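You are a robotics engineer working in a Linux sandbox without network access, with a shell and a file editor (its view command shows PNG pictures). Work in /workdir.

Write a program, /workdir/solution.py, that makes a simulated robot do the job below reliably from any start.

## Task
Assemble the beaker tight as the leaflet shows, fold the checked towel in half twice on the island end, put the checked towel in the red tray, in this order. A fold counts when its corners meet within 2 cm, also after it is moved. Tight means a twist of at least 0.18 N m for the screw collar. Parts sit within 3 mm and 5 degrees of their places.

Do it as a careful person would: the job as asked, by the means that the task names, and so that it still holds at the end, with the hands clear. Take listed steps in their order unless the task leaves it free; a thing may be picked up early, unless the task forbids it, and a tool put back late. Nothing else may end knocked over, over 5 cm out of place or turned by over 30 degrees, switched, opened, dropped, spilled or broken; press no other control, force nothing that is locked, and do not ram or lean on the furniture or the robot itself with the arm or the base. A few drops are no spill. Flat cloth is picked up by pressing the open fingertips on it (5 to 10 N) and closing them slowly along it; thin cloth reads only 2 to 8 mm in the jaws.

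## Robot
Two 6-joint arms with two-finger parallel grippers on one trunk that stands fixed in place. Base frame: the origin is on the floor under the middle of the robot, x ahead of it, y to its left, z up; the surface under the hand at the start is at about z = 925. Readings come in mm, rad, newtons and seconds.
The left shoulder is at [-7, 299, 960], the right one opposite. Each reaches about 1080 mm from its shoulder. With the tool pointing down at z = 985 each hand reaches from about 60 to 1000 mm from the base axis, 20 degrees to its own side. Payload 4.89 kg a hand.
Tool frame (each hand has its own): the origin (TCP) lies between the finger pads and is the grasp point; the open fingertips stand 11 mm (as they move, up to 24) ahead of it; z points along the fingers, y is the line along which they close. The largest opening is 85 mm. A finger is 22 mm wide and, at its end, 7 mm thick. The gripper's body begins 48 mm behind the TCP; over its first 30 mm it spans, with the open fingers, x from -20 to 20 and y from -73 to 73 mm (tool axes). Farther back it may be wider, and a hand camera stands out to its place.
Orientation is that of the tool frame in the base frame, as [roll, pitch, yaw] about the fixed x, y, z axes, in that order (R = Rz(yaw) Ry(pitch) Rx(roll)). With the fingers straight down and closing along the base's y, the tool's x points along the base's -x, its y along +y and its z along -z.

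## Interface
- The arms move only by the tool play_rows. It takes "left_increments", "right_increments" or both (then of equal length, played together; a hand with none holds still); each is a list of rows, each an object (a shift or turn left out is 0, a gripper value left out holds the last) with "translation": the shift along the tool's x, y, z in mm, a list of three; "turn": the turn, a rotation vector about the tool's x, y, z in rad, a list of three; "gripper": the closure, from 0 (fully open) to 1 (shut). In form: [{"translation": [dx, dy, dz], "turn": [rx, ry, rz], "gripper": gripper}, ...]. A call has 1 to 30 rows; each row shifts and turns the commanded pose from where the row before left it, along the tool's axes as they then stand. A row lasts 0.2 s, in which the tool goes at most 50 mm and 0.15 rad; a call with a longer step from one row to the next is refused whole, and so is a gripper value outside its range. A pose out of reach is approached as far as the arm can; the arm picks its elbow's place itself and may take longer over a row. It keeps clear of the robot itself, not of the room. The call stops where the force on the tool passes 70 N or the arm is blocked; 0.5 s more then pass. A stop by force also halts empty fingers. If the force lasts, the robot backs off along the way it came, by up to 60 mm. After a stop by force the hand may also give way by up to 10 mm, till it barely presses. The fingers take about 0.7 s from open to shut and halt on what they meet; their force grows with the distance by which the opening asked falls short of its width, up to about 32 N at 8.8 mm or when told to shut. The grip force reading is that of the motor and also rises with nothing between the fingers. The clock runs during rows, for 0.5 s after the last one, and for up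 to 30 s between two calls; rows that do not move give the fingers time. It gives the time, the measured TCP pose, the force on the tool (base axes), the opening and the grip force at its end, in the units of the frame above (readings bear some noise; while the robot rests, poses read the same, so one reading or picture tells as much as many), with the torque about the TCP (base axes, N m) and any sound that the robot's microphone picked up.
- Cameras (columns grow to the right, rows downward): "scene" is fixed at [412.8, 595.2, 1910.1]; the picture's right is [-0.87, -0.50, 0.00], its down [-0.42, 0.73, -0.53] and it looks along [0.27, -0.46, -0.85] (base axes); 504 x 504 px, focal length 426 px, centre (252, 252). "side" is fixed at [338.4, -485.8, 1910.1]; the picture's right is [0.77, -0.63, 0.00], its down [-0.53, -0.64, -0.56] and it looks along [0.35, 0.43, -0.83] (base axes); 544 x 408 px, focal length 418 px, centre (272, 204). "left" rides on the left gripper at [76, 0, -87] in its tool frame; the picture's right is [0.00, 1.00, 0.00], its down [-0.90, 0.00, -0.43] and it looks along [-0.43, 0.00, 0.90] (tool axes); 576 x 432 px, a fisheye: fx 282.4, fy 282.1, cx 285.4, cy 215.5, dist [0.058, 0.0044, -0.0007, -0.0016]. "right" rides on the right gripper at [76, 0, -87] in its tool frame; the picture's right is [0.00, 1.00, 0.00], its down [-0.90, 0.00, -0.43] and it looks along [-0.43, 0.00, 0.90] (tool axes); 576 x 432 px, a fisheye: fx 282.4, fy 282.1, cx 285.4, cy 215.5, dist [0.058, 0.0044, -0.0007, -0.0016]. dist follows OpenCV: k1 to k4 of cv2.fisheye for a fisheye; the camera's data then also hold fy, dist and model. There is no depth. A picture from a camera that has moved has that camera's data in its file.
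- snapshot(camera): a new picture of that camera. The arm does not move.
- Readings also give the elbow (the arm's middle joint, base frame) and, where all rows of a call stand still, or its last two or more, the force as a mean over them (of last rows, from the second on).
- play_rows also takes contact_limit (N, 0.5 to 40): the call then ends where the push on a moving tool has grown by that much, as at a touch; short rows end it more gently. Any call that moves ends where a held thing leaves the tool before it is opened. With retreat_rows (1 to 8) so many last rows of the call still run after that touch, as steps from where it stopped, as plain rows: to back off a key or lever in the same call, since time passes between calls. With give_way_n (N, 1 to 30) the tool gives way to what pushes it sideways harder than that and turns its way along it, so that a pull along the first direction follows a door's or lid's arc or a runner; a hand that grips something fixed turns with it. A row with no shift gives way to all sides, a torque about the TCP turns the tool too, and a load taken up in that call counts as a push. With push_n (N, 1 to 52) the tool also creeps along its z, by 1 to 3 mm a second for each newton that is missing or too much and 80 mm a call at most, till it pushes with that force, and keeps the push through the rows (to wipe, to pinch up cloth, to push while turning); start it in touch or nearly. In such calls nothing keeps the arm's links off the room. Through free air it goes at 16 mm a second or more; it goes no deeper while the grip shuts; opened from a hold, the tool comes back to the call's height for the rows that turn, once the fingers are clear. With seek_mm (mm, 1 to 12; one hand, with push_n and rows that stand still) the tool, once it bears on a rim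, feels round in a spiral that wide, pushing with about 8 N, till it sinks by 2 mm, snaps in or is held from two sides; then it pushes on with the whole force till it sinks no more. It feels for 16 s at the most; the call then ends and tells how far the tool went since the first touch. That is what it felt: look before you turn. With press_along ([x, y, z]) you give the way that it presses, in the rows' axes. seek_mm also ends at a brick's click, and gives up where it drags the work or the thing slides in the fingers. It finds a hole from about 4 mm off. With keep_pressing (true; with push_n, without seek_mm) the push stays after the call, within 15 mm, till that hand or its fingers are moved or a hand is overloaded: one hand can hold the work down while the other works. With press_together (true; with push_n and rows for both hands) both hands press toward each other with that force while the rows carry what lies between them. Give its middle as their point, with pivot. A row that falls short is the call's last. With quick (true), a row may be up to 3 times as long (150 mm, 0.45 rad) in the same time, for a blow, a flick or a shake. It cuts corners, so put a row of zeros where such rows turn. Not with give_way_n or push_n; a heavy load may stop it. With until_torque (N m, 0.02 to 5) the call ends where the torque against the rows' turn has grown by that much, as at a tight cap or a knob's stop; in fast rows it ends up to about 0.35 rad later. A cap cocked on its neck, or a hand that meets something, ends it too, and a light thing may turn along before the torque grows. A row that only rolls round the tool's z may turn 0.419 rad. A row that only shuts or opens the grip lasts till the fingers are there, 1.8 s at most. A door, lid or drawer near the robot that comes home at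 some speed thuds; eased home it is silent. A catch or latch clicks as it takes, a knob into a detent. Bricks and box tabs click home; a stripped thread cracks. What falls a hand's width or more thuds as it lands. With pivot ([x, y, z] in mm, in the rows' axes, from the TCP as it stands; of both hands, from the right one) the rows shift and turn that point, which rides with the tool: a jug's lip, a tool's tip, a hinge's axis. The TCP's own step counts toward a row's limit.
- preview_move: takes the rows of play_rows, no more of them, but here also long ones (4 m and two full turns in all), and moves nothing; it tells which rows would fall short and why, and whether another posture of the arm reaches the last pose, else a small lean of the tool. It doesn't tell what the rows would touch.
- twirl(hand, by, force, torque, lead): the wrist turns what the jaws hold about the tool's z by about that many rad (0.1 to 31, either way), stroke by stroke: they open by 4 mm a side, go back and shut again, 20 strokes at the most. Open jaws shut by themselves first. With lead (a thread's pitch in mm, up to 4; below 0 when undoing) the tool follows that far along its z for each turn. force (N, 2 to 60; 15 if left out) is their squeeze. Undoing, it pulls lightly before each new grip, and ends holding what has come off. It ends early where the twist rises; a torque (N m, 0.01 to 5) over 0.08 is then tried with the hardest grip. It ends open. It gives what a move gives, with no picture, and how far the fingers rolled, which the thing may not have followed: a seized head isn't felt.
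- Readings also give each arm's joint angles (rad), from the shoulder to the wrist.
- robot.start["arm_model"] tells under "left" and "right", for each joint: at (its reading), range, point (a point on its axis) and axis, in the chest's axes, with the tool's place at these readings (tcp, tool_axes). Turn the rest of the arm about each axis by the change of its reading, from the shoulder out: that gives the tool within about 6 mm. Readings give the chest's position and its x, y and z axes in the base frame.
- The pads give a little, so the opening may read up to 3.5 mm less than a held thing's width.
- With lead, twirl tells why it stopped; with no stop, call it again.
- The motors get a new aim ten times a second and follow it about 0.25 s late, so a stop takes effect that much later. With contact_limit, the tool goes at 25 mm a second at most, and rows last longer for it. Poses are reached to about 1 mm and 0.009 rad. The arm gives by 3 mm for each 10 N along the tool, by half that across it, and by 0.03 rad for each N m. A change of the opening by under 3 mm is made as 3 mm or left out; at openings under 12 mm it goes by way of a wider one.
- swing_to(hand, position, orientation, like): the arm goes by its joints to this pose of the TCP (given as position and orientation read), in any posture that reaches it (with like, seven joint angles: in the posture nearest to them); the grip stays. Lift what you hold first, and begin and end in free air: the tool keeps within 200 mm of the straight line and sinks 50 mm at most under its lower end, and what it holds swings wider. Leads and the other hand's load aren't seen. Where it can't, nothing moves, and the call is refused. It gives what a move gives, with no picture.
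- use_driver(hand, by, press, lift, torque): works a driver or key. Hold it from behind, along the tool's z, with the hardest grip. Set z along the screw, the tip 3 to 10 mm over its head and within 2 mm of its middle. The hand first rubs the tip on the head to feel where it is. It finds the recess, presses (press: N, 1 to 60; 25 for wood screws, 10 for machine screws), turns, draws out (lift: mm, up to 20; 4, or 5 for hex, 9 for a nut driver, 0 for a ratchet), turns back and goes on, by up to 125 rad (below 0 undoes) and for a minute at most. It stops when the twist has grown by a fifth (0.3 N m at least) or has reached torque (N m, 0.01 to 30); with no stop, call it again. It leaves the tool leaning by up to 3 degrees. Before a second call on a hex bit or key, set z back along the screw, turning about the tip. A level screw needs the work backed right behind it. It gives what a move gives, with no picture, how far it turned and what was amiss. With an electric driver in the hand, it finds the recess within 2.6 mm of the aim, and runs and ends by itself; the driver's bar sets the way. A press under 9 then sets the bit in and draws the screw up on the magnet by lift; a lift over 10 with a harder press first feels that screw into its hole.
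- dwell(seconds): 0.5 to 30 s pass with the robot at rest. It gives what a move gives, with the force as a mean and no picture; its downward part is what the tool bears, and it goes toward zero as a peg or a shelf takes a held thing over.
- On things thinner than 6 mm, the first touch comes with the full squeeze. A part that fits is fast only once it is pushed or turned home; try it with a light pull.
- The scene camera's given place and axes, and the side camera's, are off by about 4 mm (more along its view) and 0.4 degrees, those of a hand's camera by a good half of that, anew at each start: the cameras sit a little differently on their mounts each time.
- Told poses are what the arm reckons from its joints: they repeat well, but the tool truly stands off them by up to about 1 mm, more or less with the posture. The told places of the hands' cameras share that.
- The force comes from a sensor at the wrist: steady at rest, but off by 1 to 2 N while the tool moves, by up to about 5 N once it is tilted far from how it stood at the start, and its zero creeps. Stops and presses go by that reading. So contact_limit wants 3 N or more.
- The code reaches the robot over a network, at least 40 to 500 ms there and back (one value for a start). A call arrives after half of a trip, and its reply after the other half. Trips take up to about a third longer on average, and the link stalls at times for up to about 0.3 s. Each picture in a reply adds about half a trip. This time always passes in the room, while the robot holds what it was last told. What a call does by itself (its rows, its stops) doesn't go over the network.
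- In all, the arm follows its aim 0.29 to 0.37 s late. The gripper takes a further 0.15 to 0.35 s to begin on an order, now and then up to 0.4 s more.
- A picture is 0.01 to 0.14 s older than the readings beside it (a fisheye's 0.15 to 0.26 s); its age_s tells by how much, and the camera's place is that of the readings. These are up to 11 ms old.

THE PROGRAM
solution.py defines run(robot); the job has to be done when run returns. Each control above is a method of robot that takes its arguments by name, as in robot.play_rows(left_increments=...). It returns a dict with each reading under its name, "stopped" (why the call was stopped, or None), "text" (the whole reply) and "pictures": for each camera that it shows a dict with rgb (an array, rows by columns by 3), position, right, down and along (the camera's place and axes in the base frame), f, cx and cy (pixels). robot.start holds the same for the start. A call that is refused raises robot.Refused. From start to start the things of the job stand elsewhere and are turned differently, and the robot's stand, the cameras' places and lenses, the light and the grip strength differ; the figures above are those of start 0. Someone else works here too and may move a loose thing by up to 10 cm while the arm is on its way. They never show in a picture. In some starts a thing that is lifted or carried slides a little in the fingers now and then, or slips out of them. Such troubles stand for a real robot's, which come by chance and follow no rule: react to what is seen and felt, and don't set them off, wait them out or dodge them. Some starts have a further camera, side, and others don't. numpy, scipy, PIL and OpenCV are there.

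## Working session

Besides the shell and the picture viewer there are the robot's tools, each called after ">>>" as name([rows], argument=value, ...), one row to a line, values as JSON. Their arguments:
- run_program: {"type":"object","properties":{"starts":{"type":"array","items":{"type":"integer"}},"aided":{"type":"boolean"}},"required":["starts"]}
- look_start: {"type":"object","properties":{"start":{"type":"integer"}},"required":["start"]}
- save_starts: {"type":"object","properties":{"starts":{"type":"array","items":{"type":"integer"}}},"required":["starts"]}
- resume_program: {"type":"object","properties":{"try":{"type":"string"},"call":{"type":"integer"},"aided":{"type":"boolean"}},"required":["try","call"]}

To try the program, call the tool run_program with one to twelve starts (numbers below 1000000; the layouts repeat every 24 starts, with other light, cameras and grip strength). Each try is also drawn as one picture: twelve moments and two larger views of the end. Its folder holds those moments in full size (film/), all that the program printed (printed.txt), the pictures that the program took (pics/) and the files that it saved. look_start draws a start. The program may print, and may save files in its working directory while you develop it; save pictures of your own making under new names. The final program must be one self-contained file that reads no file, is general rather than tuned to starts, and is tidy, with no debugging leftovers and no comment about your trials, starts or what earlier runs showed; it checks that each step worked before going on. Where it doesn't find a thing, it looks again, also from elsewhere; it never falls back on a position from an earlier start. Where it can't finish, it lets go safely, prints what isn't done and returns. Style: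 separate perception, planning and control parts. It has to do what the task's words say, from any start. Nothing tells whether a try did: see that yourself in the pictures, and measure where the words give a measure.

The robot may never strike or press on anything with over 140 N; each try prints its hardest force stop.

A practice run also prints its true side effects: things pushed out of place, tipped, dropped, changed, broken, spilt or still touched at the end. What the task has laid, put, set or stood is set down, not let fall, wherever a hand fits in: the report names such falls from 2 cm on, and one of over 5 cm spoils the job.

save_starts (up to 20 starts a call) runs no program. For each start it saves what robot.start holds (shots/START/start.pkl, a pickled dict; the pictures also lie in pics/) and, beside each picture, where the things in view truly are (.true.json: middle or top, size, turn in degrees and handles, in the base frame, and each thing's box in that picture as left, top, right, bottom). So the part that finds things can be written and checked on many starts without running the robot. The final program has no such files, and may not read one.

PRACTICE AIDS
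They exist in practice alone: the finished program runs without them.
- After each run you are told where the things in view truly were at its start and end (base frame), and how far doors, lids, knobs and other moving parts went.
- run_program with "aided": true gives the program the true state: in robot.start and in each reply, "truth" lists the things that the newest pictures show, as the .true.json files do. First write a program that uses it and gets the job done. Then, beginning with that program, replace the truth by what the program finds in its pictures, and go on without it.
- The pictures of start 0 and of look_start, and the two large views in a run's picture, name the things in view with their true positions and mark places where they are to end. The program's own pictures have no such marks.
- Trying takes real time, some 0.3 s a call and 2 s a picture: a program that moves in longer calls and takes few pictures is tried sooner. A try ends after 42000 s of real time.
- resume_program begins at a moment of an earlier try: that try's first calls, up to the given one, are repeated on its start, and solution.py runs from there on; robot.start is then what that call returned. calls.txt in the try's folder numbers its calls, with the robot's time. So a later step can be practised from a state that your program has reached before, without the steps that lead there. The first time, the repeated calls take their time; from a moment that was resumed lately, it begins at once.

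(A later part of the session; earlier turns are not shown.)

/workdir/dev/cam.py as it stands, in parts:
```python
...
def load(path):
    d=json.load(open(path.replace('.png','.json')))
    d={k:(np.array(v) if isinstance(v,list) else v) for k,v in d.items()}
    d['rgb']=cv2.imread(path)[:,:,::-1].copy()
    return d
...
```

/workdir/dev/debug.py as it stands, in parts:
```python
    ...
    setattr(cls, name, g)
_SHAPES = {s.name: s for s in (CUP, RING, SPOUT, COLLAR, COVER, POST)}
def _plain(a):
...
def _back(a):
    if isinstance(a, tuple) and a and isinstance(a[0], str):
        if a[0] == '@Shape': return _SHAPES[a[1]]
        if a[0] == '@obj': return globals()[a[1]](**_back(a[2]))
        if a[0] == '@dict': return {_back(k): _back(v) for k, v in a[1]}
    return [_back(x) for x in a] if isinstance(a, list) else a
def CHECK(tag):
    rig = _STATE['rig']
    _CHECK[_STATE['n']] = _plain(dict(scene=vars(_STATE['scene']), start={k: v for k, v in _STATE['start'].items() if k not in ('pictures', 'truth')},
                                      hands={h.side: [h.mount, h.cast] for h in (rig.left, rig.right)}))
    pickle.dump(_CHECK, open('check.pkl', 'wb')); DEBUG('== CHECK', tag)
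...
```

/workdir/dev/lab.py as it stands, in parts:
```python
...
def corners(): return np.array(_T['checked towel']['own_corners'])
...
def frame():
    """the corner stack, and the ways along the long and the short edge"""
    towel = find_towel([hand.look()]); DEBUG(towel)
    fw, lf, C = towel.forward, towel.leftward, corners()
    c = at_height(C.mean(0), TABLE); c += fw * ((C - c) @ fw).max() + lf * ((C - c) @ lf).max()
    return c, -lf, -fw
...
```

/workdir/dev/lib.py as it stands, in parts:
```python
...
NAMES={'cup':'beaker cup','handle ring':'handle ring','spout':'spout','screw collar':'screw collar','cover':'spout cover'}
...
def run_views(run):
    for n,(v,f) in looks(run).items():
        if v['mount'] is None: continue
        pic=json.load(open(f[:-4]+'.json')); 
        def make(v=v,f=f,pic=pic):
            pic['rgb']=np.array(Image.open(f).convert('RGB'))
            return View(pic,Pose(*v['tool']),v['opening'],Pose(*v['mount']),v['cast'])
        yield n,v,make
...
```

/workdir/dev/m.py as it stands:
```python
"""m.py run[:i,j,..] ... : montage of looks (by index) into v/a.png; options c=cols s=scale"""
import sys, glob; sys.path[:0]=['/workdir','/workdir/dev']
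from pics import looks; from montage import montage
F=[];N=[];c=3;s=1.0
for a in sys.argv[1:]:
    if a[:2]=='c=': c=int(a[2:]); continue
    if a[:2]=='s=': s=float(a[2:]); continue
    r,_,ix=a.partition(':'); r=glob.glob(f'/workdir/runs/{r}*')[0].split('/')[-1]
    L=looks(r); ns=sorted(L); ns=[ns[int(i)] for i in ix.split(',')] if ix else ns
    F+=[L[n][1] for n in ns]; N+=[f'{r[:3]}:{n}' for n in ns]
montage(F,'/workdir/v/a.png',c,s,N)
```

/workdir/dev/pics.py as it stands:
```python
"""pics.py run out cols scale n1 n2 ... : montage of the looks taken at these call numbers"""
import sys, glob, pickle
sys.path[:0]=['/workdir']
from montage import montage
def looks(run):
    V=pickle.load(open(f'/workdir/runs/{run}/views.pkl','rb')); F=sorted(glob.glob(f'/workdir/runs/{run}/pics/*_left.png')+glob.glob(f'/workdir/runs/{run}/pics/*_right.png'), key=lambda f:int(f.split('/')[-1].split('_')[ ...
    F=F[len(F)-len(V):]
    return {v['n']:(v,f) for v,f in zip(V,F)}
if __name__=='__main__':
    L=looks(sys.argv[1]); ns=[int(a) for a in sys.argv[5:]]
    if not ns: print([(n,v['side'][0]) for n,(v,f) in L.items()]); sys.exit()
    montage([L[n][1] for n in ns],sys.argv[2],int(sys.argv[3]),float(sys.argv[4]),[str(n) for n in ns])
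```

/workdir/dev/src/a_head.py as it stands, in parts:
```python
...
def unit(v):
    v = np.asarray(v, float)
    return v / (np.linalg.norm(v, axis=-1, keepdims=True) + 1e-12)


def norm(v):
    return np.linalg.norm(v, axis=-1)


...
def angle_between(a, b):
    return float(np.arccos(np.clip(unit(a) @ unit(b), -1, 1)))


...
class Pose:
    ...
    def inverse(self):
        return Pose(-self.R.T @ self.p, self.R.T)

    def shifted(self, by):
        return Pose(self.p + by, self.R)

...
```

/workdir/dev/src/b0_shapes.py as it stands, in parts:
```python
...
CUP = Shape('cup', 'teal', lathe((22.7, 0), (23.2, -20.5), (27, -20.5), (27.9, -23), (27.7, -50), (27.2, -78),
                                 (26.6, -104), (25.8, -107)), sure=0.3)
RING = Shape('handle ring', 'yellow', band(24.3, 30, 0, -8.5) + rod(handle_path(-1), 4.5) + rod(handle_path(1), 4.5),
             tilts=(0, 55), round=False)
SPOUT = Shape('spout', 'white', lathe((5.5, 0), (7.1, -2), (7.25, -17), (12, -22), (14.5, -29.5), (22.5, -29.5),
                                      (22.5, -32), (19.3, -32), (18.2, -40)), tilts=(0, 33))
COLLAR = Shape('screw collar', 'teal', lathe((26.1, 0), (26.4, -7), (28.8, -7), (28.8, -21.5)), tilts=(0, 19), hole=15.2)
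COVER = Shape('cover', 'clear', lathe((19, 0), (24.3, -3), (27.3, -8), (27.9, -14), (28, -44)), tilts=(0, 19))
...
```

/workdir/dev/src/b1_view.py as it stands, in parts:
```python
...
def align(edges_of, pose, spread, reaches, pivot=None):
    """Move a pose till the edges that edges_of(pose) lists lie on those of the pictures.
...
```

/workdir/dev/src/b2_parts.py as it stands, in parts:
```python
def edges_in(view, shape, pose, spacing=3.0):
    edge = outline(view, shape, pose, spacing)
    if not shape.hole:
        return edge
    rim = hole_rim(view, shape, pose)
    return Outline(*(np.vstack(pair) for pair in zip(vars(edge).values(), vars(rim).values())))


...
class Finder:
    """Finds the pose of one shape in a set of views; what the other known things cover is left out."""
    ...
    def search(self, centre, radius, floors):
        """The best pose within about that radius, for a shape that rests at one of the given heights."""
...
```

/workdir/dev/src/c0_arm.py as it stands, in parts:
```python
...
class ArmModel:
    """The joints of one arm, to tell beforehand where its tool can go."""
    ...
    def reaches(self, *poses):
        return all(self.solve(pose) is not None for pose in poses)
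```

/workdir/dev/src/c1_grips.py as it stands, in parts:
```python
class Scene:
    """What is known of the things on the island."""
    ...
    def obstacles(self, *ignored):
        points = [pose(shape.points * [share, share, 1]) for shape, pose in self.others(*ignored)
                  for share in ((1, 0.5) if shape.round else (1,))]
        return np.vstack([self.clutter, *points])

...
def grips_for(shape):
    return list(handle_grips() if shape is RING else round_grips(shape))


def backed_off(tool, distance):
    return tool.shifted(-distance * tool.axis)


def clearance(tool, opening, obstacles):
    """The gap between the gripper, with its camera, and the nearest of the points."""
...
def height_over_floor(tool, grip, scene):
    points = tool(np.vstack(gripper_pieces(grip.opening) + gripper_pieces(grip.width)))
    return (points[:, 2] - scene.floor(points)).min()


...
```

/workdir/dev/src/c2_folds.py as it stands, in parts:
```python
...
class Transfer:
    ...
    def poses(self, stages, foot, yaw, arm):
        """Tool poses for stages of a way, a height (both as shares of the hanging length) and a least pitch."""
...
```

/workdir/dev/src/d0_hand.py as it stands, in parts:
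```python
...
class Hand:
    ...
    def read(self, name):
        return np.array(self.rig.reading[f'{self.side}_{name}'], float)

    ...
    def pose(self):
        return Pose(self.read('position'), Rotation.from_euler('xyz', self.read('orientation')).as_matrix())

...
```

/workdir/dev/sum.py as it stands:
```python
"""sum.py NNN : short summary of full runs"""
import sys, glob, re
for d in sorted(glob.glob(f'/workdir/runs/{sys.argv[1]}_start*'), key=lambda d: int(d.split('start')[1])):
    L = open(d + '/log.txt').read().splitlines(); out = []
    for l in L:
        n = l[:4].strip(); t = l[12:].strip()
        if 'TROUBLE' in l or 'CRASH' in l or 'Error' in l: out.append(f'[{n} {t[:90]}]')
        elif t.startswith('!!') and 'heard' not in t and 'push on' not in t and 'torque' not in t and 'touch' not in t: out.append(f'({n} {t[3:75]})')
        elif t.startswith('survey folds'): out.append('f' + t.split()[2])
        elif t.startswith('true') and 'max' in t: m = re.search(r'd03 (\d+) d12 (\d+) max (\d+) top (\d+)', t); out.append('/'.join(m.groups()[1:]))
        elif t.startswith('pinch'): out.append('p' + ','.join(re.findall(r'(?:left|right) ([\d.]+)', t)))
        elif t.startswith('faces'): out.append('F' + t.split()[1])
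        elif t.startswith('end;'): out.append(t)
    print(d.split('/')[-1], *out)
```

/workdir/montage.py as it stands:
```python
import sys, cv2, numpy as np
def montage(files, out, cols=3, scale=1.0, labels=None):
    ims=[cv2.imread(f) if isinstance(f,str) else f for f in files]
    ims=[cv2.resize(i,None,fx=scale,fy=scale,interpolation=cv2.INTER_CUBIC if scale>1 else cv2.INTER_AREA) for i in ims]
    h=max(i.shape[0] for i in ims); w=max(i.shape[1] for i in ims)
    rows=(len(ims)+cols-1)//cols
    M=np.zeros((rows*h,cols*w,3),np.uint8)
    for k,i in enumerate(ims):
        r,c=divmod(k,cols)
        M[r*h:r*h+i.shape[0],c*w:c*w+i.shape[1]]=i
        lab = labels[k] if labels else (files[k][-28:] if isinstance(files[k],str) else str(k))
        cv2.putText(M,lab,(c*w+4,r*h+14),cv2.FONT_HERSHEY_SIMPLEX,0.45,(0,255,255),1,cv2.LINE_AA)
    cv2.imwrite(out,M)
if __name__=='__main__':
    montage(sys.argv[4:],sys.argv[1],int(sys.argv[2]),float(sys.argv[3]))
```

```bash
cd /workdir; python dev/sum.py 054 | cut -c1-900; grep -v "^ *File\|^    \|Traceback\|^$" runs/054_start10/log.txt | sed -n '18,75p' | cut -c1-170
```

```text
054_start3 [31 TROUBLE in take the fingers have missed the cup] [73 TROUBLE in fit the handle ring cannot be taken as it lies] [79 TROUBLE in fit the handle ring cannot be taken as it lies] [85 TROUBLE in fit the handle ring cannot be taken as it lies] [91 TROUBLE in fit the handle ring cannot be taken as it lies] [97 TROUBLE in fit the handle ring cannot be taken as it lies] f0 300/508/939 p3.90,3.10 f1 14/419/939 p6.70 f2 5/7/942 (181 stopped in row 3 (left hand): the held thing left the tool; the commande) F5.90 f2 8/12/976 fNone 8/12/951 end; real s 1035.92
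054_start4 [160 TROUBLE in fit the spout does not go onto the cup] [206 TROUBLE in fit the spout does not go onto the cup] [254 TROUBLE in fit the spout does not go onto the cup] [268 TROUBLE in fit the cup keeps moving] [289 TROUBLE in fit the spout does not sit in its place] f0 300/509/938 p3.60,3.90 f1 9/419/933 p6.90 f2 6/12/942 (373 stopped in row 3 (left hand): the held thing left the tool; the commande) (385 stopped in row 15 (left hand): the held thing left the tool; the command) F4.50 f2 12/15/945 end; real s 1573.23
054_start5 [30 TROUBLE in take the fingers have missed the cup] [70 TROUBLE in fit the handle ring cannot be taken as it lies] [76 TROUBLE in fit the handle ring cannot be taken as it lies] [82 TROUBLE in fit the handle ring cannot be taken as it lies] [88 TROUBLE in fit the handle ring cannot be taken as it lies] [94 TROUBLE in fit the handle ring cannot be taken as it lies] f0 299/509/939 p3.10,3.10 f1 13/416/937 p6.50 f2 15/16/944 F4.80 f2 12/14/946 end; real s 938.36
054_start6 [180 TROUBLE in fit the screw collar does not sit in its place] [284 TROUBLE in fit the cup is not to be found] [386 TROUBLE in fit the cup is not to be found] [477 TROUBLE in fit the cup is not to be found] [562 TROUBLE in fit the cup is not to be found] (563 stopped in row 28 (right hand): the force on the tool passed its limit a) fNone 300/509/939 end; real s 2171.64
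054_start8 [187 TROUBLE in fit the screw collar does not sit in its place] [282 TROUBLE in fit the cup is not to be found] [361 TROUBLE in fit the cup is not to be found] [440 TROUBLE in fit the cup is not to be found] [519 TROUBLE in fit the cup is not to be found] (520 stopped in row 15 (right hand): the force on the tool passed its limit a) fNone 300/508/939 end; real s 1980.20
054_start10 [92 TROUBLE in fit the cup keeps moving] [183 TROUBLE in fit the spout does not go onto the cup] [231 TROUBLE in fit the spout does not go onto the cup] [277 TROUBLE in fit the spout does not go onto the cup] [325 TROUBLE in fit the spout does not go onto the cup] [373 TROUBLE in fit the spout does not go onto the cup] f0 300/508/939 p3.30,4.00 f1 8/419/933 p7.60 f2 4/7/941 F5.00 f2 12/16/947 end; real s 1576.85
054_start11 [151 TROUBLE in fit the spout does not go onto the cup] [199 TROUBLE in fit the spout does not go onto the cup] [247 TROUBLE in fit the spout does not go onto the cup] [300 TROUBLE in fit the spout does not sit in its place] [367 TROUBLE in fit the spout does not go onto the cup] f0 299/509/939 p3.70,3.70 f1 8/417/933 p6.90 f2 6/11/941 F5.50 f2 10/13/945 end; real s 1673.39
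054_start13 f0 300/508/939 p3.50,4.50 f1 13/414/938 p6.70 f2 5/9/941 (370 stopped in row 15 (left hand): the held thing left the tool; the command) F6.10 fNone 8/12/945 end; real s 1339.57
  64  107.1 take handle ring opening 8.90 lean 6.71
  68  110.7   held handle ring 0.69 moved [ 0.   0.1 -0. ] [ 0.3 -0.1 -0. ] err [-0.1  0.5 -1. ] truetilt 6
  75  115.4   follow cup [ 463.3 -616.1 1044. ] tilt 0 0.00 err [-7.7 -8.1 12.5] truetilt 0
  75  115.4   search cup None 0.00 
  86  132.3   search cup [ 470.2 -607.8 1030.9] tilt 0 0.73 err [-0.8  0.2 -0.6] truetilt 0
  92  143.7   follow cup [ 470.7 -608.  1031.1] tilt 0 0.72 err [-0.3  0.  -0.4] truetilt 0
  92  143.7 TROUBLE in fit the cup keeps moving
  94  144.8   held handle ring 0.70 moved [ 0.   0.2 -0.1] [-0.1  0.1 -0. ] err [-0.1 -0.4 -1. ] truetilt 1
  97  148.7   held handle ring 0.66 moved [-0.5  0.2  2.3] [-0.4 -3.2 -0. ] err [ 0.2  0.1 -1.5] truetilt 2
  97  148.7   support cup 0.75 err [-0.7  0.5  0.5] truetilt 0
 100  152.3   held handle ring 0.69 moved [-0.1  0.1  0.1] [-0.3 -0.5  0. ] err [ 0.4  0.3 -1.4] truetilt 0
 100  152.3   support cup 0.62 err [-0.6  0.5  0.5] truetilt 0
 104  157.2   lowered 20.04
 113  171.7   lowered -1.62
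 121  188.0   follow cup [ 468.9 -607.7 1028.2] tilt 0 0.40 err [-0.1  0.3 -3.3] truetilt 0
 121  188.0   search cup [ 468.8 -607.7 1028.3] tilt 0 0.40 err [-0.2  0.3 -3.2] truetilt 0
 121  188.0   sits handle ring 0.62 off [ 0.4  0.2 -1.7] tilt 0.29 err [ 0.2 -0.6 -1.7] truetilt 0
 121  188.0 == CHECK fit handle ring
 127  197.9   follow spout [ 750.  -325.   975.8] tilt 0 0.84 err [ 0.   0.  -1.2] truetilt 0
 132  205.5   support spout 0.88 err [ 0.1 -0.2 -0.2] truetilt 0
 140  214.2   held spout 0.60 moved [ 0.4  0.  -1. ] [ 0.  0. -0.] err [-0.9  0.   0.7] truetilt 0
 140  214.2 take spout opening 14.90 lean 0.51
 143  219.9   held spout 0.39 moved [ 0.2 -0.2  2. ] [ 0. -0.  0.] err [-0.4 -0.3  1.4] truetilt 0
 143  219.9   support cup 0.60 err [-0.8  0.5  0.5] truetilt 0
 146  223.2   held spout 0.55 moved [ 1.2 -0.3  0.8] [0. 0. 0.] err [-1.7 -0.5  2.8] truetilt 1
 146  223.2   support cup 0.33 err [-0.8  0.4  0.5] truetilt 0
 150  228.5   lowered 3.28
 158  242.2   lowered 3.38
 169  259.3   lowered 3.48
 180  276.5   lowered 3.28
 183  281.9 TROUBLE in fit the spout does not go onto the cup
 185  282.8   held spout 0.55 moved [ 0.7 -0.1  2. ] [ 0. -0. -0.] err [-0.6  0.2  1.2] truetilt 0
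 188  286.0   held spout 0.38 moved [ 1.2 -0.2  1. ] [0. 0. 0.] err [-1.6  0.2  2.6] truetilt 0
 188  286.0   support cup 0.59 err [-0.7 -0.6  0.5] truetilt 0
 191  289.2   held spout 0.55 moved [ 1.3 -0.2  0.7] [0. 0. 0.] err [-1.  -0.2  2.2] truetilt 0
 191  289.2   support cup 0.33 err [-0.7 -0.6  0.5] truetilt 0
 195  294.4   lowered 3.28
 206  311.3   lowered 3.38
 217  328.2   lowered 3.38
 228  345.4   lowered 2.98
 231  350.8 TROUBLE in fit the spout does not go onto the cup
 233  351.7   held spout 0.58 moved [ 0.8 -0.2  1.7] [ 0. -0.  0.] err [-1.5  0.5  1.3] truetilt 0
 236  354.8   held spout 0.46 moved [ 1.8 -0.6 -0.6] [0. 0. 0.] err [-2.  -0.4  4.1] truetilt 0
 236  354.8   support cup 0.57 err [-0.6 -0.4  0.5] truetilt 0
 239  358.0   held spout 0.54 moved [ 1.  -0.2  1.3] [ 0. -0.  0.] err [-1.4  0.3  2. ] truetilt 1
 239  358.0   support cup 0.33 err [-0.6 -0.5  0.5] truetilt 0
 243  363.5   lowered 3.08
 254  380.6   lowered 3.18
 265  397.7   lowered 3.38
 274  412.8   lowered 3.27
 277  418.2 TROUBLE in fit the spout does not go onto the cup
 279  419.1   held spout 0.56 moved [ 0.8 -0.2  1.6] [ 0. -0.  0.] err [-0.7  0.   2.1] truetilt 0
 282  422.1   held spout 0.48 moved [ 1.9 -0.7 -0.8] [0. 0. 0.] err [-2.4 -0.2  3.6] truetilt 0
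 282  422.1   support cup 0.58 err [-0.8 -0.1  0.5] truetilt 0
 285  425.3   held spout 0.54 moved [ 1.2 -0.2  0.7] [-0.  0.  0.] err [-1.3 -0.2  2.2] truetilt 0
 285  425.3   support cup 0.33 err [-0.9 -0.   0.5] truetilt 0
 289  430.6   lowered 2.98
 300  447.6   lowered 2.98
```

```bash
cd /workdir; f(){ grep -v "^ *File\|^    \|Traceback\|^$" runs/$1/log.txt | awk -v a=$2 -v b=$3 '$1>=a && $1<=b' | cut -c1-160; echo; }; f 054_start6 100 260; f 054_start8 135 260
```

```text
 103  173.8   support spout 0.90 err [ 0.3 -0.6 -0.8] truetilt 0
 111  183.0   held spout 0.55 moved [ 0.3  0.4 -0.4] [ 0. -0. -0.] err [-0.2 -0.2 -0.5] truetilt 1
 111  183.0 take spout opening 14.80 lean 0.45
 114  189.1   held spout 0.34 moved [0.2 0.5 0.1] [ 0.  0. -0.] err [-0.5 -0.8 -0.8] truetilt 1
 114  189.1   support cup 0.56 err [-0.7 -1.2  0.5] truetilt 0
 117  192.5   held spout 0.55 moved [ 0.7  0.4 -1. ] [ 0.  0. -0.] err [-0.  -0.5  0.7] truetilt 1
 117  192.5   support cup 0.29 err [-0.7 -1.1  0.5] truetilt 0
 121  198.4   lowered -0.52
 131  219.0   follow cup [ 425.6 -537.7 1029. ] tilt 0 0.37 err [ 0.6  0.3 -2.5] truetilt 0
 131  219.0   search cup [ 424.8 -537.9 1029.2] tilt 0 0.35 err [-0.2  0.1 -2.3] truetilt 0
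 131  219.0   sits spout 0.69 off [-1.1  0.4 -1.5] tilt 0.00 err [ 0.4 -0.2 -1.5] truetilt 0
 131  219.0 == CHECK fit spout
 138  233.6   follow screw collar [ 575.5 -513.   956.8] tilt 0 0.71 err [ 0.5 -0.  -2. ] truetilt 0
 143  241.3   support screw collar 0.62 err [ 0.4  0.1 -1.6] truetilt 0
 151  250.9   held screw collar 0.62 moved [-0.2 -0.9 -0.3] [-0.  0. -0.] err [ 0.1 -0.4 -1.7] truetilt 1
 151  250.9 take screw collar opening 56.30 lean 0.35
 154  255.8   held screw collar 0.62 moved [-0.3 -0.9 -0.2] [ 0. -0. -0.] err [-0.   0.1 -1.1] truetilt 1
 154  255.8   support cup 0.57 err [-1.   0.4  0.5] truetilt 0
 157  259.4   held screw collar 0.49 moved [ 0.2 -1.  -0.7] [-0.  0. -0.] err [ 0.5  0.1 -0.2] truetilt 1
 157  259.4   support cup 0.35 err [-0.8  0.3  0.5] truetilt 0
 161  264.8   lowered 7.77
 172  283.3   lowered -1.53
 180  294.6   follow cup [ 423.  -538.3 1025.7] tilt 0 0.44 err [-1.  -0.3 -5.8] truetilt 0
 180  294.6   sits screw collar 0.63 off [0.4 0.3 4. ] tilt 0.00 err [-0.6  0.  -1.5] truetilt 0
 180  294.6 TROUBLE in fit the screw collar does not sit in its place
 188  317.9   follow screw collar [ 423.9 -538.3 1043.7] tilt 0 0.71 err [-0.1 -0.3 -1.1] truetilt 0
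 193  324.8   support screw collar 0.54 err [-0.2 -0.1 -0.9] truetilt 0
 201  334.5   held screw collar 0.47 moved [ 0.5 -0.2 -0.5] [-0. -0.  0.] err [-0.6 -0.3 -1. ] truetilt 0
 201  334.5 take screw collar opening 57.70 lean 0.23
 204  338.1   held screw collar 0.47 moved [ 0.4 -0.2 -0.5] [ 0. -0.  0.] err [ 0.1  0.2 -1.4] truetilt 0
 210  349.2   follow cup [ 432.3 -527.  1025. ] tilt 0 0.21 err [  41.3  -26.  -156.5] truetilt 0
 210  349.2   search cup [ 401.4 -541.4 1042.6] tilt 0 0.10 err [  10.4  -40.4 -138.9] truetilt 0
 219  364.3   search cup [ 393.4 -561.5 1044. ] tilt 0 0.18 err [  19.4  -90.5 -188.5] truetilt 0
 229  381.9   search cup [ 707.  -389.5 1028.9] tilt 0 0.14 err [  58.   -34.5 -204.6] truetilt 0
 238  398.7   search cup [ 392.7 -562.7 1045.8] tilt 0 0.16 err [  18.7  -92.7 -186.7] truetilt 0
 248  416.9   search cup [ 392.4 -371.5 1044. ] tilt 0 0.22 err [  18.4  -90.5 -189.5] truetilt 0
 254  429.8   follow cup [ 382.3 -359.8 1037.7] tilt 0 0.12 err [  22.3  -25.8 -160.8] truetilt 1
 254  429.8   search cup [ 375.3 -392.1 1045.5] tilt 0 0.09 err [  15.3  -58.1 -153. ] truetilt 1

 137  234.6   held spout 0.54 moved [ 0.3  0.1 -1.4] [0. 0. 0.] err [-0.  -0.9  2. ] truetilt 0
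 137  234.6   support cup 0.38 err [-0.7 -1.1  0.5] truetilt 0
 141  240.7   lowered 0.23
 149  252.3   follow cup [ 531.4 -488.6 1027.1] tilt 0 0.53 err [-0.6 -1.6 -4.4] truetilt 0
 149  252.3   sits spout 0.72 off [-0.1  0.3  0.2] tilt 0.00 err [-0.7 -0.3  0.2] truetilt 0
 149  252.3 == CHECK fit spout
 157  273.6   follow screw collar [ 670.1 -353.8  958.5] tilt 0 0.66 err [ 0.1 -0.8 -0.3] truetilt 0
 162  282.5   support screw collar 0.52 err [-0.  -0.5  0.5] truetilt 0
 170  292.7   held screw collar 0.54 moved [0.2 0.5 0.1] [ 0. -0. -0.] err [-0.2  0.   0.5] truetilt 0
 170  292.7 take screw collar opening 57.70 lean 0.34
 173  297.7   held screw collar 0.61 moved [0.  0.5 0.2] [ 0. -0. -0.] err [ 0.1 -0.4  0.6] truetilt 0
 173  297.7   support cup 0.64 err [-0.2 -1.6  0.5] truetilt 0
 176  301.4   held screw collar 0.57 moved [ 0.6  0.5 -0.2] [ 0. -0. -0.] err [-0.3 -0.1  1.4] truetilt 0
 176  301.4   support cup 0.36 err [-0.4 -1.4  0.5] truetilt 0
 179  306.5   lowered 0.75
 187  318.2   follow cup [ 530.8 -488.6 1025.6] tilt 0 0.52 err [-1.2 -0.6 -5.9] truetilt 0
 187  318.2   sits screw collar 0.65 off [0.6 0.8 6. ] tilt 0.00 err [-0.6  0.2  0.3] truetilt 0
 187  318.2 TROUBLE in fit the screw collar does not sit in its place
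 193  331.1   follow screw collar [ 531.5 -488.5 1045.4] tilt 0 0.66 err [-0.5 -0.5  0.7] truetilt 0
 198  339.8   support screw collar 0.63 err [-0.5 -0.3  1.4] truetilt 0
 206  350.0   held screw collar 0.50 moved [-0.3 -0.1 -0. ] [-0. -0.  0.] err [-0.5 -0.3  1.1] truetilt 0
 206  350.0 take screw collar opening 57.70 lean 0.24
 209  353.8   held screw collar 0.53 moved [-0.3 -0.   0.1] [ 0. -0. -0.] err [ 0.2 -0.2  0.5] truetilt 0
 215  365.1   follow cup [ 537.8 -478.7 1024.9] tilt 0 0.21 err [  40.8  -26.7 -158.6] truetilt 0
 215  365.1   search cup [ 513.2 -481.6 1033.1] tilt 0 0.03 err [  16.2  -29.6 -150.4] truetilt 0
 224  380.9   search cup [ 525.1 -454.  1032.8] tilt 0 0.15 err [  52.1  -33.  -202.7] truetilt 0
 234  399.2   search cup [ 772.1 -308.  1030.2] tilt 0 0.16 err [  58.1  -36.  -206.3] truetilt 0
 243  416.9   search cup [ 392.4 -517.1 1048.1] tilt 0 0.16 err [  20.4  -97.1 -188.4] truetilt 0
 253  436.0   search cup [ 429.3 -267.8 1028.2] tilt 0 0.18 err [  57.3  -36.8 -208.3] truetilt 1
```

```bash
cd /workdir; cat >> dev/lib.py <<'E'
_src=open('/workdir/dev/debug.py').read()
exec(_src[_src.index('_SHAPES ='):_src.index('def CHECK')])
def scene_at(run,n):
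    checks=pickle.load(open(f'/workdir/runs/{run}/check.pkl','rb')); st=_back(checks[max(k for k in checks if k<=n)])
    sc=Scene(); vars(sc).update(st['scene']); return sc, ArmModel(st['start'],'right'), st
E
cat > dev/t14.py <<'E'
exec(open('/workdir/dev/lib.py').read())
for run in('054_start3','054_start5'):
    sc,arm,_=scene_at(run,70); pose=sc.poses[RING]
    print({k.name:v.p for k,v in sc.poses.items()}, pose.R[:,0], pose.axis, sc.board.corners[:,:2].tolist())
    n=0; why={}
    for g in grips_for(RING):
        tool=pose@g.tool; ob=sc.obstacles(RING)
        k=(round(height_over_floor(tool,g,sc))>0, min(clearance(backed_off(tool,b),g.opening,ob) for b in(0,25))>1.5, arm.reaches(tool), arm.reaches(backed_off(tool,70)), arm.reaches(tool.shifted(70*Z)))
        why[k]=why.get(k,0)+1
    print(why)
E
python dev/t14.py; grep -v "^ *File\|^    \|Traceback\|^$" runs/054_start3/log.txt | sed -n 1,22p | cut -c1-150; python dev/m.py 054_start3:14,15 054_start5:14,15 c=2 s=0.9
```

```text
{'handle ring': array([ 937.99, -304.61,  983.  ]), 'screw collar': array([ 685.03, -283.99,  957.37]), 'post': array([ 897.08, -236.03,  989.14]), 'spout': array([ 804.92, -149.59,  976.81]), 'cover': array([ 763.08, -283.03,  980.93]), 'cup': array([ 523.08, -347.4 , 1032.  ])} [-0.9   0.42  0.13] [ 0.12 -0.06  0.99] [[633.3160400390625, -337.2037353515625], [942.8004150390625, -347.1871032714844], [949.7921142578125, -130.44491577148438], [640.3077392578125, -120.4615478515625]]
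{(True, np.True_, False, False, False): 90, (True, np.False_, True, False, False): 10, (True, np.False_, True, True, True): 66, (True, np.False_, False, False, False): 14}
{'handle ring': array([ 906.47, -477.64,  987.09]), 'screw collar': array([ 613.09, -453.78,  959.83]), 'post': array([ 854.2 , -433.14,  992.  ]), 'spout': array([ 759.1 , -401.21,  979.28]), 'cover': array([ 732.33, -536.16,  983.43]), 'cup': array([ 488.52, -550.16, 1032.  ])} [ 0.99  0.06 -0.13] [ 0.13 -0.    0.99] [[598.0, -540.0], [904.0, -540.0], [904.0, -326.0], [598.0, -326.0]]
{(True, np.False_, True, True, True): 64, (True, np.False_, True, False, True): 8, (True, np.False_, True, False, False): 9, (True, np.False_, False, False, False): 6, (True, np.False_, False, True, False): 3, (True, np.True_, False, False, False): 90}
  17   28.8   search handle ring [ 938.  -304.6  983. ] tilt 8 0.76 err [ 0.8  0.  -1.8] truetilt 6
  17   28.8   search cup [ 691.7 -198.4 1044.5] tilt 0 0.60 err [-0.3 -0.4  1. ] truetilt 0
  17   28.8   search screw collar [ 685.  -284.   957.4] tilt 0 0.81 err [ 0.   0.  -1.4] truetilt 0
  17   28.8   search post [ 897.1 -236.   989.1] tilt 0 0.85 
  17   28.8   search spout [ 804.9 -149.6  976.8] tilt 0 0.85 err [-0.1  0.4 -0.2] truetilt 0
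  17   28.8   search cover [ 763.1 -283.   980.9] tilt 0 0.87 err [ 0.1 -0.  -0.1] truetilt 0
  17   28.8 == CHECK survey 
  25   55.0   follow cup [ 692.3 -198.4 1043.8] tilt 0 0.52 err [ 0.3 -0.4  0.3] truetilt 0
  30   62.4   support cup 0.01 err [-37.7 -18.4   0.3] truetilt 0
  31   64.1 TROUBLE in take the fingers have missed the cup
  39   82.0   follow cup [ 699.5 -194.7 1043.3] tilt 0 0.01 err [-30.5 -14.7  -0.2] truetilt 0
  39   82.0   search cup [ 730.8 -180.5 1043.5] tilt 0 0.48 err [ 0.8 -0.5  0. ] truetilt 0
  45   92.2   follow cup [ 731.  -180.4 1043.7] tilt 0 0.54 err [ 1.  -0.4  0.2] truetilt 0
  50  100.3   support cup 0.43 err [ 0.8 -0.9  0.3] truetilt 0
  58  111.6   held cup 0.29 moved [ 0.1  0.8 -0. ] [-0.  0.  0.] err [ 0.5 -0.1 -0.9] truetilt 0
  58  111.6 take cup opening 54.30 lean 0.30
  61  117.1   held cup 0.50 moved [-0.   0.8  0.3] [-0.  0. -0.] err [ 0.7 -0.3 -0.6] truetilt 0
  65  123.2   lowered -0.52
  67  126.4 == CHECK stand_cup_aside 
  73  136.7   follow handle ring [ 936.7 -305.2  984.1] tilt 7 0.78 err [-0.4 -1.1 -0.7] truetilt 6
  73  136.7 TROUBLE in fit the handle ring cannot be taken as it lies
  79  149.2   follow handle ring [ 937.  -305.2  983.4] tilt 7 0.78 err [ 0.  -1.  -1.4] truetilt 6
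```

View /workdir/v/a.png

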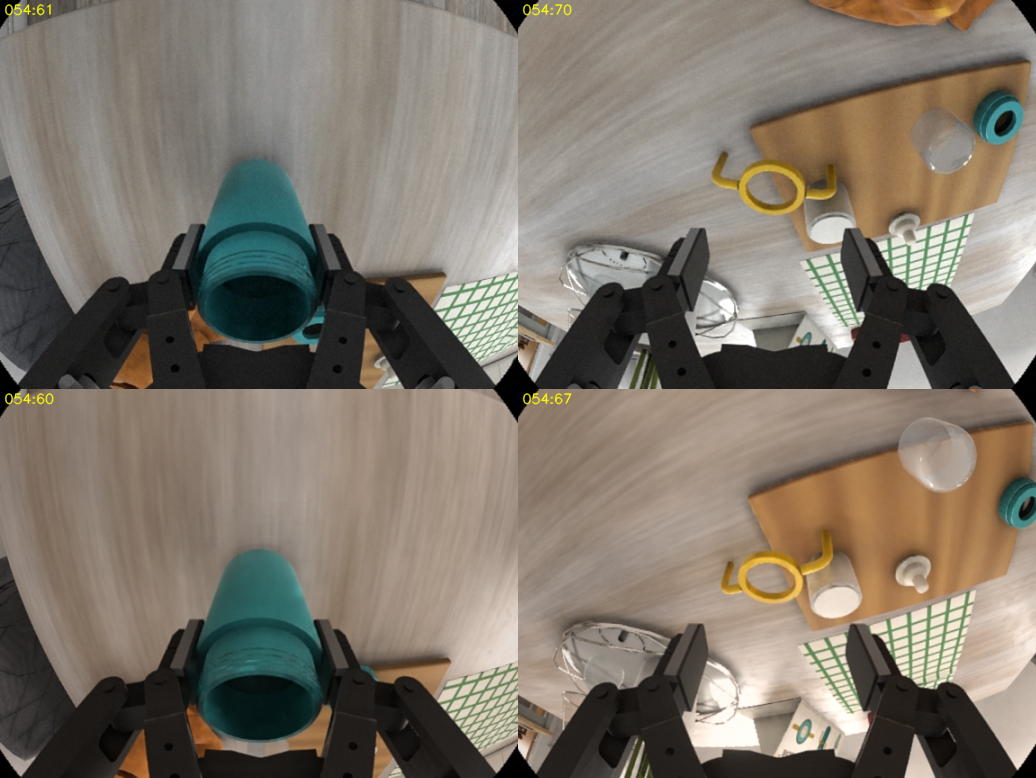

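```bash
cd /workdir; for s in 4 11; do grep "held spout\|lowered\|sits spout\|take spout\|TROUBLE" runs/054_start$s/log.txt | awk '$1>105' | cut -c1-130 | awk 'NR<=9 || /sits|sit in/'; echo; done; grep -A1 "survey folds None" runs/054_start{3,13}/log.txt | cut -c1-200; python dev/m.py 054_start3:-2,-1 054_start13:-2,-1 c=4 s=0.6
```

```text
 114  224.2   held spout 0.69 moved [-0.   0.3 -0.1] [ 0.  0. -0.] err [-0.5  0.4 -0.4] truetilt 1
 114  224.2 take spout opening 14.40 lean 0.41
 117  230.7   held spout 0.45 moved [-0.3  0.1  0.1] [ 0.  0. -0.] err [ 0.2 -0.3 -0.9] truetilt 1
 120  235.1   held spout 0.59 moved [ 0.4  0.2 -0.6] [0. 0. 0.] err [-0.7  0.7  0.6] truetilt 1
 124  241.9   lowered 7.10
 135  262.0   lowered 6.90
 146  282.8   lowered 6.80
 157  302.6   lowered 7.00
 160  309.1 TROUBLE in fit the spout does not go onto the cup
 289  536.1   sits spout 0.76 off [-0.2  0.3  5.1] tilt 0.00 err [ 0.1 -0.3 -2.2] truetilt 0
 289  536.1 TROUBLE in fit the spout does not sit in its place

 108  191.2   held spout 0.56 moved [ 0.2 -0.1 -0.3] [ 0. -0.  0.] err [ 0.1 -0.3 -0.4] truetilt 0
 111  194.7   held spout 0.58 moved [ 0.9 -0.2 -1.7] [0. 0. 0.] err [-1.4 -0.4  1.2] truetilt 0
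 115  200.4   lowered 5.70
 126  218.1   lowered 5.70
 137  236.1   lowered 5.70
 148  253.9   lowered 5.60
 151  259.7 TROUBLE in fit the spout does not go onto the cup
 153  260.8   held spout 0.56 moved [ 1.4 -0.3  3.3] [ 0. -0. -0.] err [-1.7 -0.7  2.2] truetilt 0
 156  264.3   held spout 0.57 moved [-0.4  0.1  0.8] [-0.  0.  0.] err [-0.9  0.3  1.6] truetilt 0
 300  498.2   sits spout 0.72 off [-1.7 -0.6  5.2] tilt 0.00 err [ 0.7 -0.4 -1.3] truetilt 0
 300  498.2 TROUBLE in fit the spout does not sit in its place

runs/054_start3/log.txt: 230  470.1 survey folds None [[695, 365], [886, 356], [895, 505], [701, 514]] size [192.9 148.9] fill 1.00 stray 0 whole True 7.00
runs/054_start3/log.txt- 230  470.1     true [693, 510, 931] [[0, 2, 1], [-3, 5, 3], [-2, 5, 11]] d03 2 d12 8 max 12 top 951.0
--
runs/054_start13/log.txt: 387  702.4 survey folds None [[610, 312], [795, 322], [784, 470], [586, 456]] size [192.  147.1] fill 1.00 stray 0 whole True 7.00
runs/054_start13/log.txt- 387  702.4     true [582, 451, 930] [[-2, -1, 2], [-2, 5, 3], [-1, 4, 11]] d03 3 d12 8 max 12 top 945.0
```

View /workdir/v/a.png

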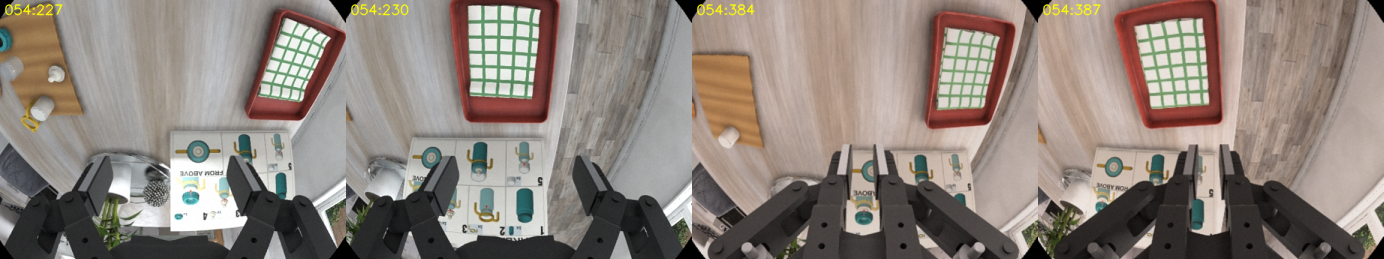

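```bash
cd /workdir; cat > dev/t15.py <<'E'
exec(open('/workdir/dev/lib.py').read())
import re
SH={s.name:s for s in (CUP,SPOUT,COLLAR,COVER)}
cases=[]
for run in sorted(glob.glob('/workdir/runs/020_*')+glob.glob('/workdir/runs/054_*')):
    held={int(l[:4]):re.search(r'held (.*?) \d',l).group(1) for l in open(run+'/log.txt') if '  held ' in l and 'moved' in l}
    run=run.split('/')[-1]; k=0
    for n,v,make in run_views(run):
        if held.get(n) in SH:
            t=v['truth'].get(NAMES[held[n]]); k+=1
            if t and t['tilt']<=2 and k<14 and norm(np.array(t['centre'])-v['tool'][0])<70: cases.append((run,n,SH[held[n]],np.array(t['centre'],float),make))
def fit(f,pose,tool,spread,slide,swing=0):
    y=tool.R[:,1]; down=unit(-Z+y*y[2]); frame=Pose(pose(f.shape.middle),np.c_[np.cross(y,down),y,down])
    offset=frame.inverse()@pose
    c,s=align(lambda at:[(*sight,edges_in(sight[0],f.shape,at@offset)) for sight in f.sights],frame.shifted(slide*down),spread,(3,2,1.5,1,1))
    return c@offset,s
res={}
for run,n,shape,c,make in cases:
    v=make(); f=Finder(shape,[v]); true=Pose(c-shape.middle)
    for name,sp in (('tight',[.05,.3,4,1e-4,1e-4,1e-4]),('mid',[.15,.5,4,1e-4,1e-4,1e-4]),('swing',[.05,.3,4,1e-4,.02,1e-4])):
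      for slid in (0,6):
        fits=[fit(f,true.shifted(slid*Z),v.tool,sp,s) for s in (0,4,8,12)]
        p,s=max(fits,key=lambda x:x[1])
        res.setdefault((shape.name,name,slid),[]).append([*(p(shape.middle)-c),s,np.degrees(angle_between(p.axis,Z))])
for k,r in sorted(res.items()):
    r=np.array(r); print(k,len(r),'z mean %.1f sd %.1f max %.1f  xy max %.1f  sup min %.2f med %.2f tilt max %.1f'%(r[:,2].mean(),r[:,2].std(),abs(r[:,2]).max(),norm(r[:,:2]).max(),r[:,3].min(),np.median(r[:,3]),r[:,4].max()))
E
time python dev/t15.py
```

```text
('cover', 'mid', 0) 13 z mean -1.3 sd 2.3 max 4.8  xy max 0.5  sup min 0.51 med 0.71 tilt max 0.0
('cover', 'mid', 6) 13 z mean -1.5 sd 2.4 max 5.0  xy max 0.4  sup min 0.48 med 0.72 tilt max 0.0
('cover', 'swing', 0) 13 z mean -1.0 sd 2.2 max 4.8  xy max 0.4  sup min 0.59 med 0.72 tilt max 2.5
('cover', 'swing', 6) 13 z mean -1.1 sd 2.2 max 4.9  xy max 0.4  sup min 0.56 med 0.72 tilt max 2.5
('cover', 'tight', 0) 13 z mean -1.4 sd 2.2 max 4.7  xy max 0.4  sup min 0.47 med 0.70 tilt max 0.0
('cover', 'tight', 6) 13 z mean -1.5 sd 2.4 max 4.9  xy max 0.4  sup min 0.46 med 0.70 tilt max 0.0
('cup', 'mid', 0) 24 z mean -1.0 sd 1.4 max 4.0  xy max 0.8  sup min 0.22 med 0.45 tilt max 0.0
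('cup', 'mid', 6) 24 z mean -0.8 sd 1.5 max 3.7  xy max 0.8  sup min 0.22 med 0.45 tilt max 0.0
('cup', 'swing', 0) 24 z mean -0.1 sd 0.9 max 2.0  xy max 0.7  sup min 0.22 med 0.45 tilt max 1.4
('cup', 'swing', 6) 24 z mean 0.6 sd 1.2 max 2.6  xy max 0.7  sup min 0.22 med 0.46 tilt max 1.8
('cup', 'tight', 0) 24 z mean -0.9 sd 1.6 max 4.0  xy max 0.8  sup min 0.22 med 0.44 tilt max 0.0
('cup', 'tight', 6) 24 z mean -0.8 sd 1.6 max 4.0  xy max 0.8  sup min 0.22 med 0.44 tilt max 0.0
('screw collar', 'mid', 0) 30 z mean -0.3 sd 0.8 max 1.5  xy max 0.5  sup min 0.44 med 0.56 tilt max 0.0
('screw collar', 'mid', 6) 30 z mean -0.3 sd 0.8 max 1.5  xy max 0.5  sup min 0.45 med 0.56 tilt max 0.0
('screw collar', 'swing', 0) 30 z mean -0.3 sd 0.8 max 1.7  xy max 0.5  sup min 0.45 med 0.55 tilt max 1.5
('screw collar', 'swing', 6) 30 z mean -0.3 sd 0.8 max 1.7  xy max 0.5  sup min 0.45 med 0.55 tilt max 1.4
('screw collar', 'tight', 0) 30 z mean -0.3 sd 0.8 max 1.6  xy max 0.5  sup min 0.40 med 0.54 tilt max 0.0
('screw collar', 'tight', 6) 30 z mean -0.3 sd 0.8 max 1.6  xy max 0.5  sup min 0.40 med 0.54 tilt max 0.0
('spout', 'mid', 0) 53 z mean -0.2 sd 1.0 max 2.4  xy max 0.9  sup min 0.32 med 0.53 tilt max 0.0
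('spout', 'mid', 6) 53 z mean -0.2 sd 1.1 max 2.3  xy max 0.9  sup min 0.32 med 0.53 tilt max 0.0
('spout', 'swing', 0) 53 z mean -0.3 sd 1.0 max 2.4  xy max 0.7  sup min 0.30 med 0.54 tilt max 1.6
('spout', 'swing', 6) 53 z mean -0.2 sd 1.1 max 2.5  xy max 0.7  sup min 0.31 med 0.54 tilt max 1.7
('spout', 'tight', 0) 53 z mean -0.3 sd 1.1 max 2.5  xy max 0.7  sup min 0.30 med 0.52 tilt max 0.0
('spout', 'tight', 6) 53 z mean -0.2 sd 1.1 max 2.5  xy max 0.8  sup min 0.31 med 0.52 tilt max 0.0
real	0m20.441s
user	0m19.725s
sys	0m0.177s
```

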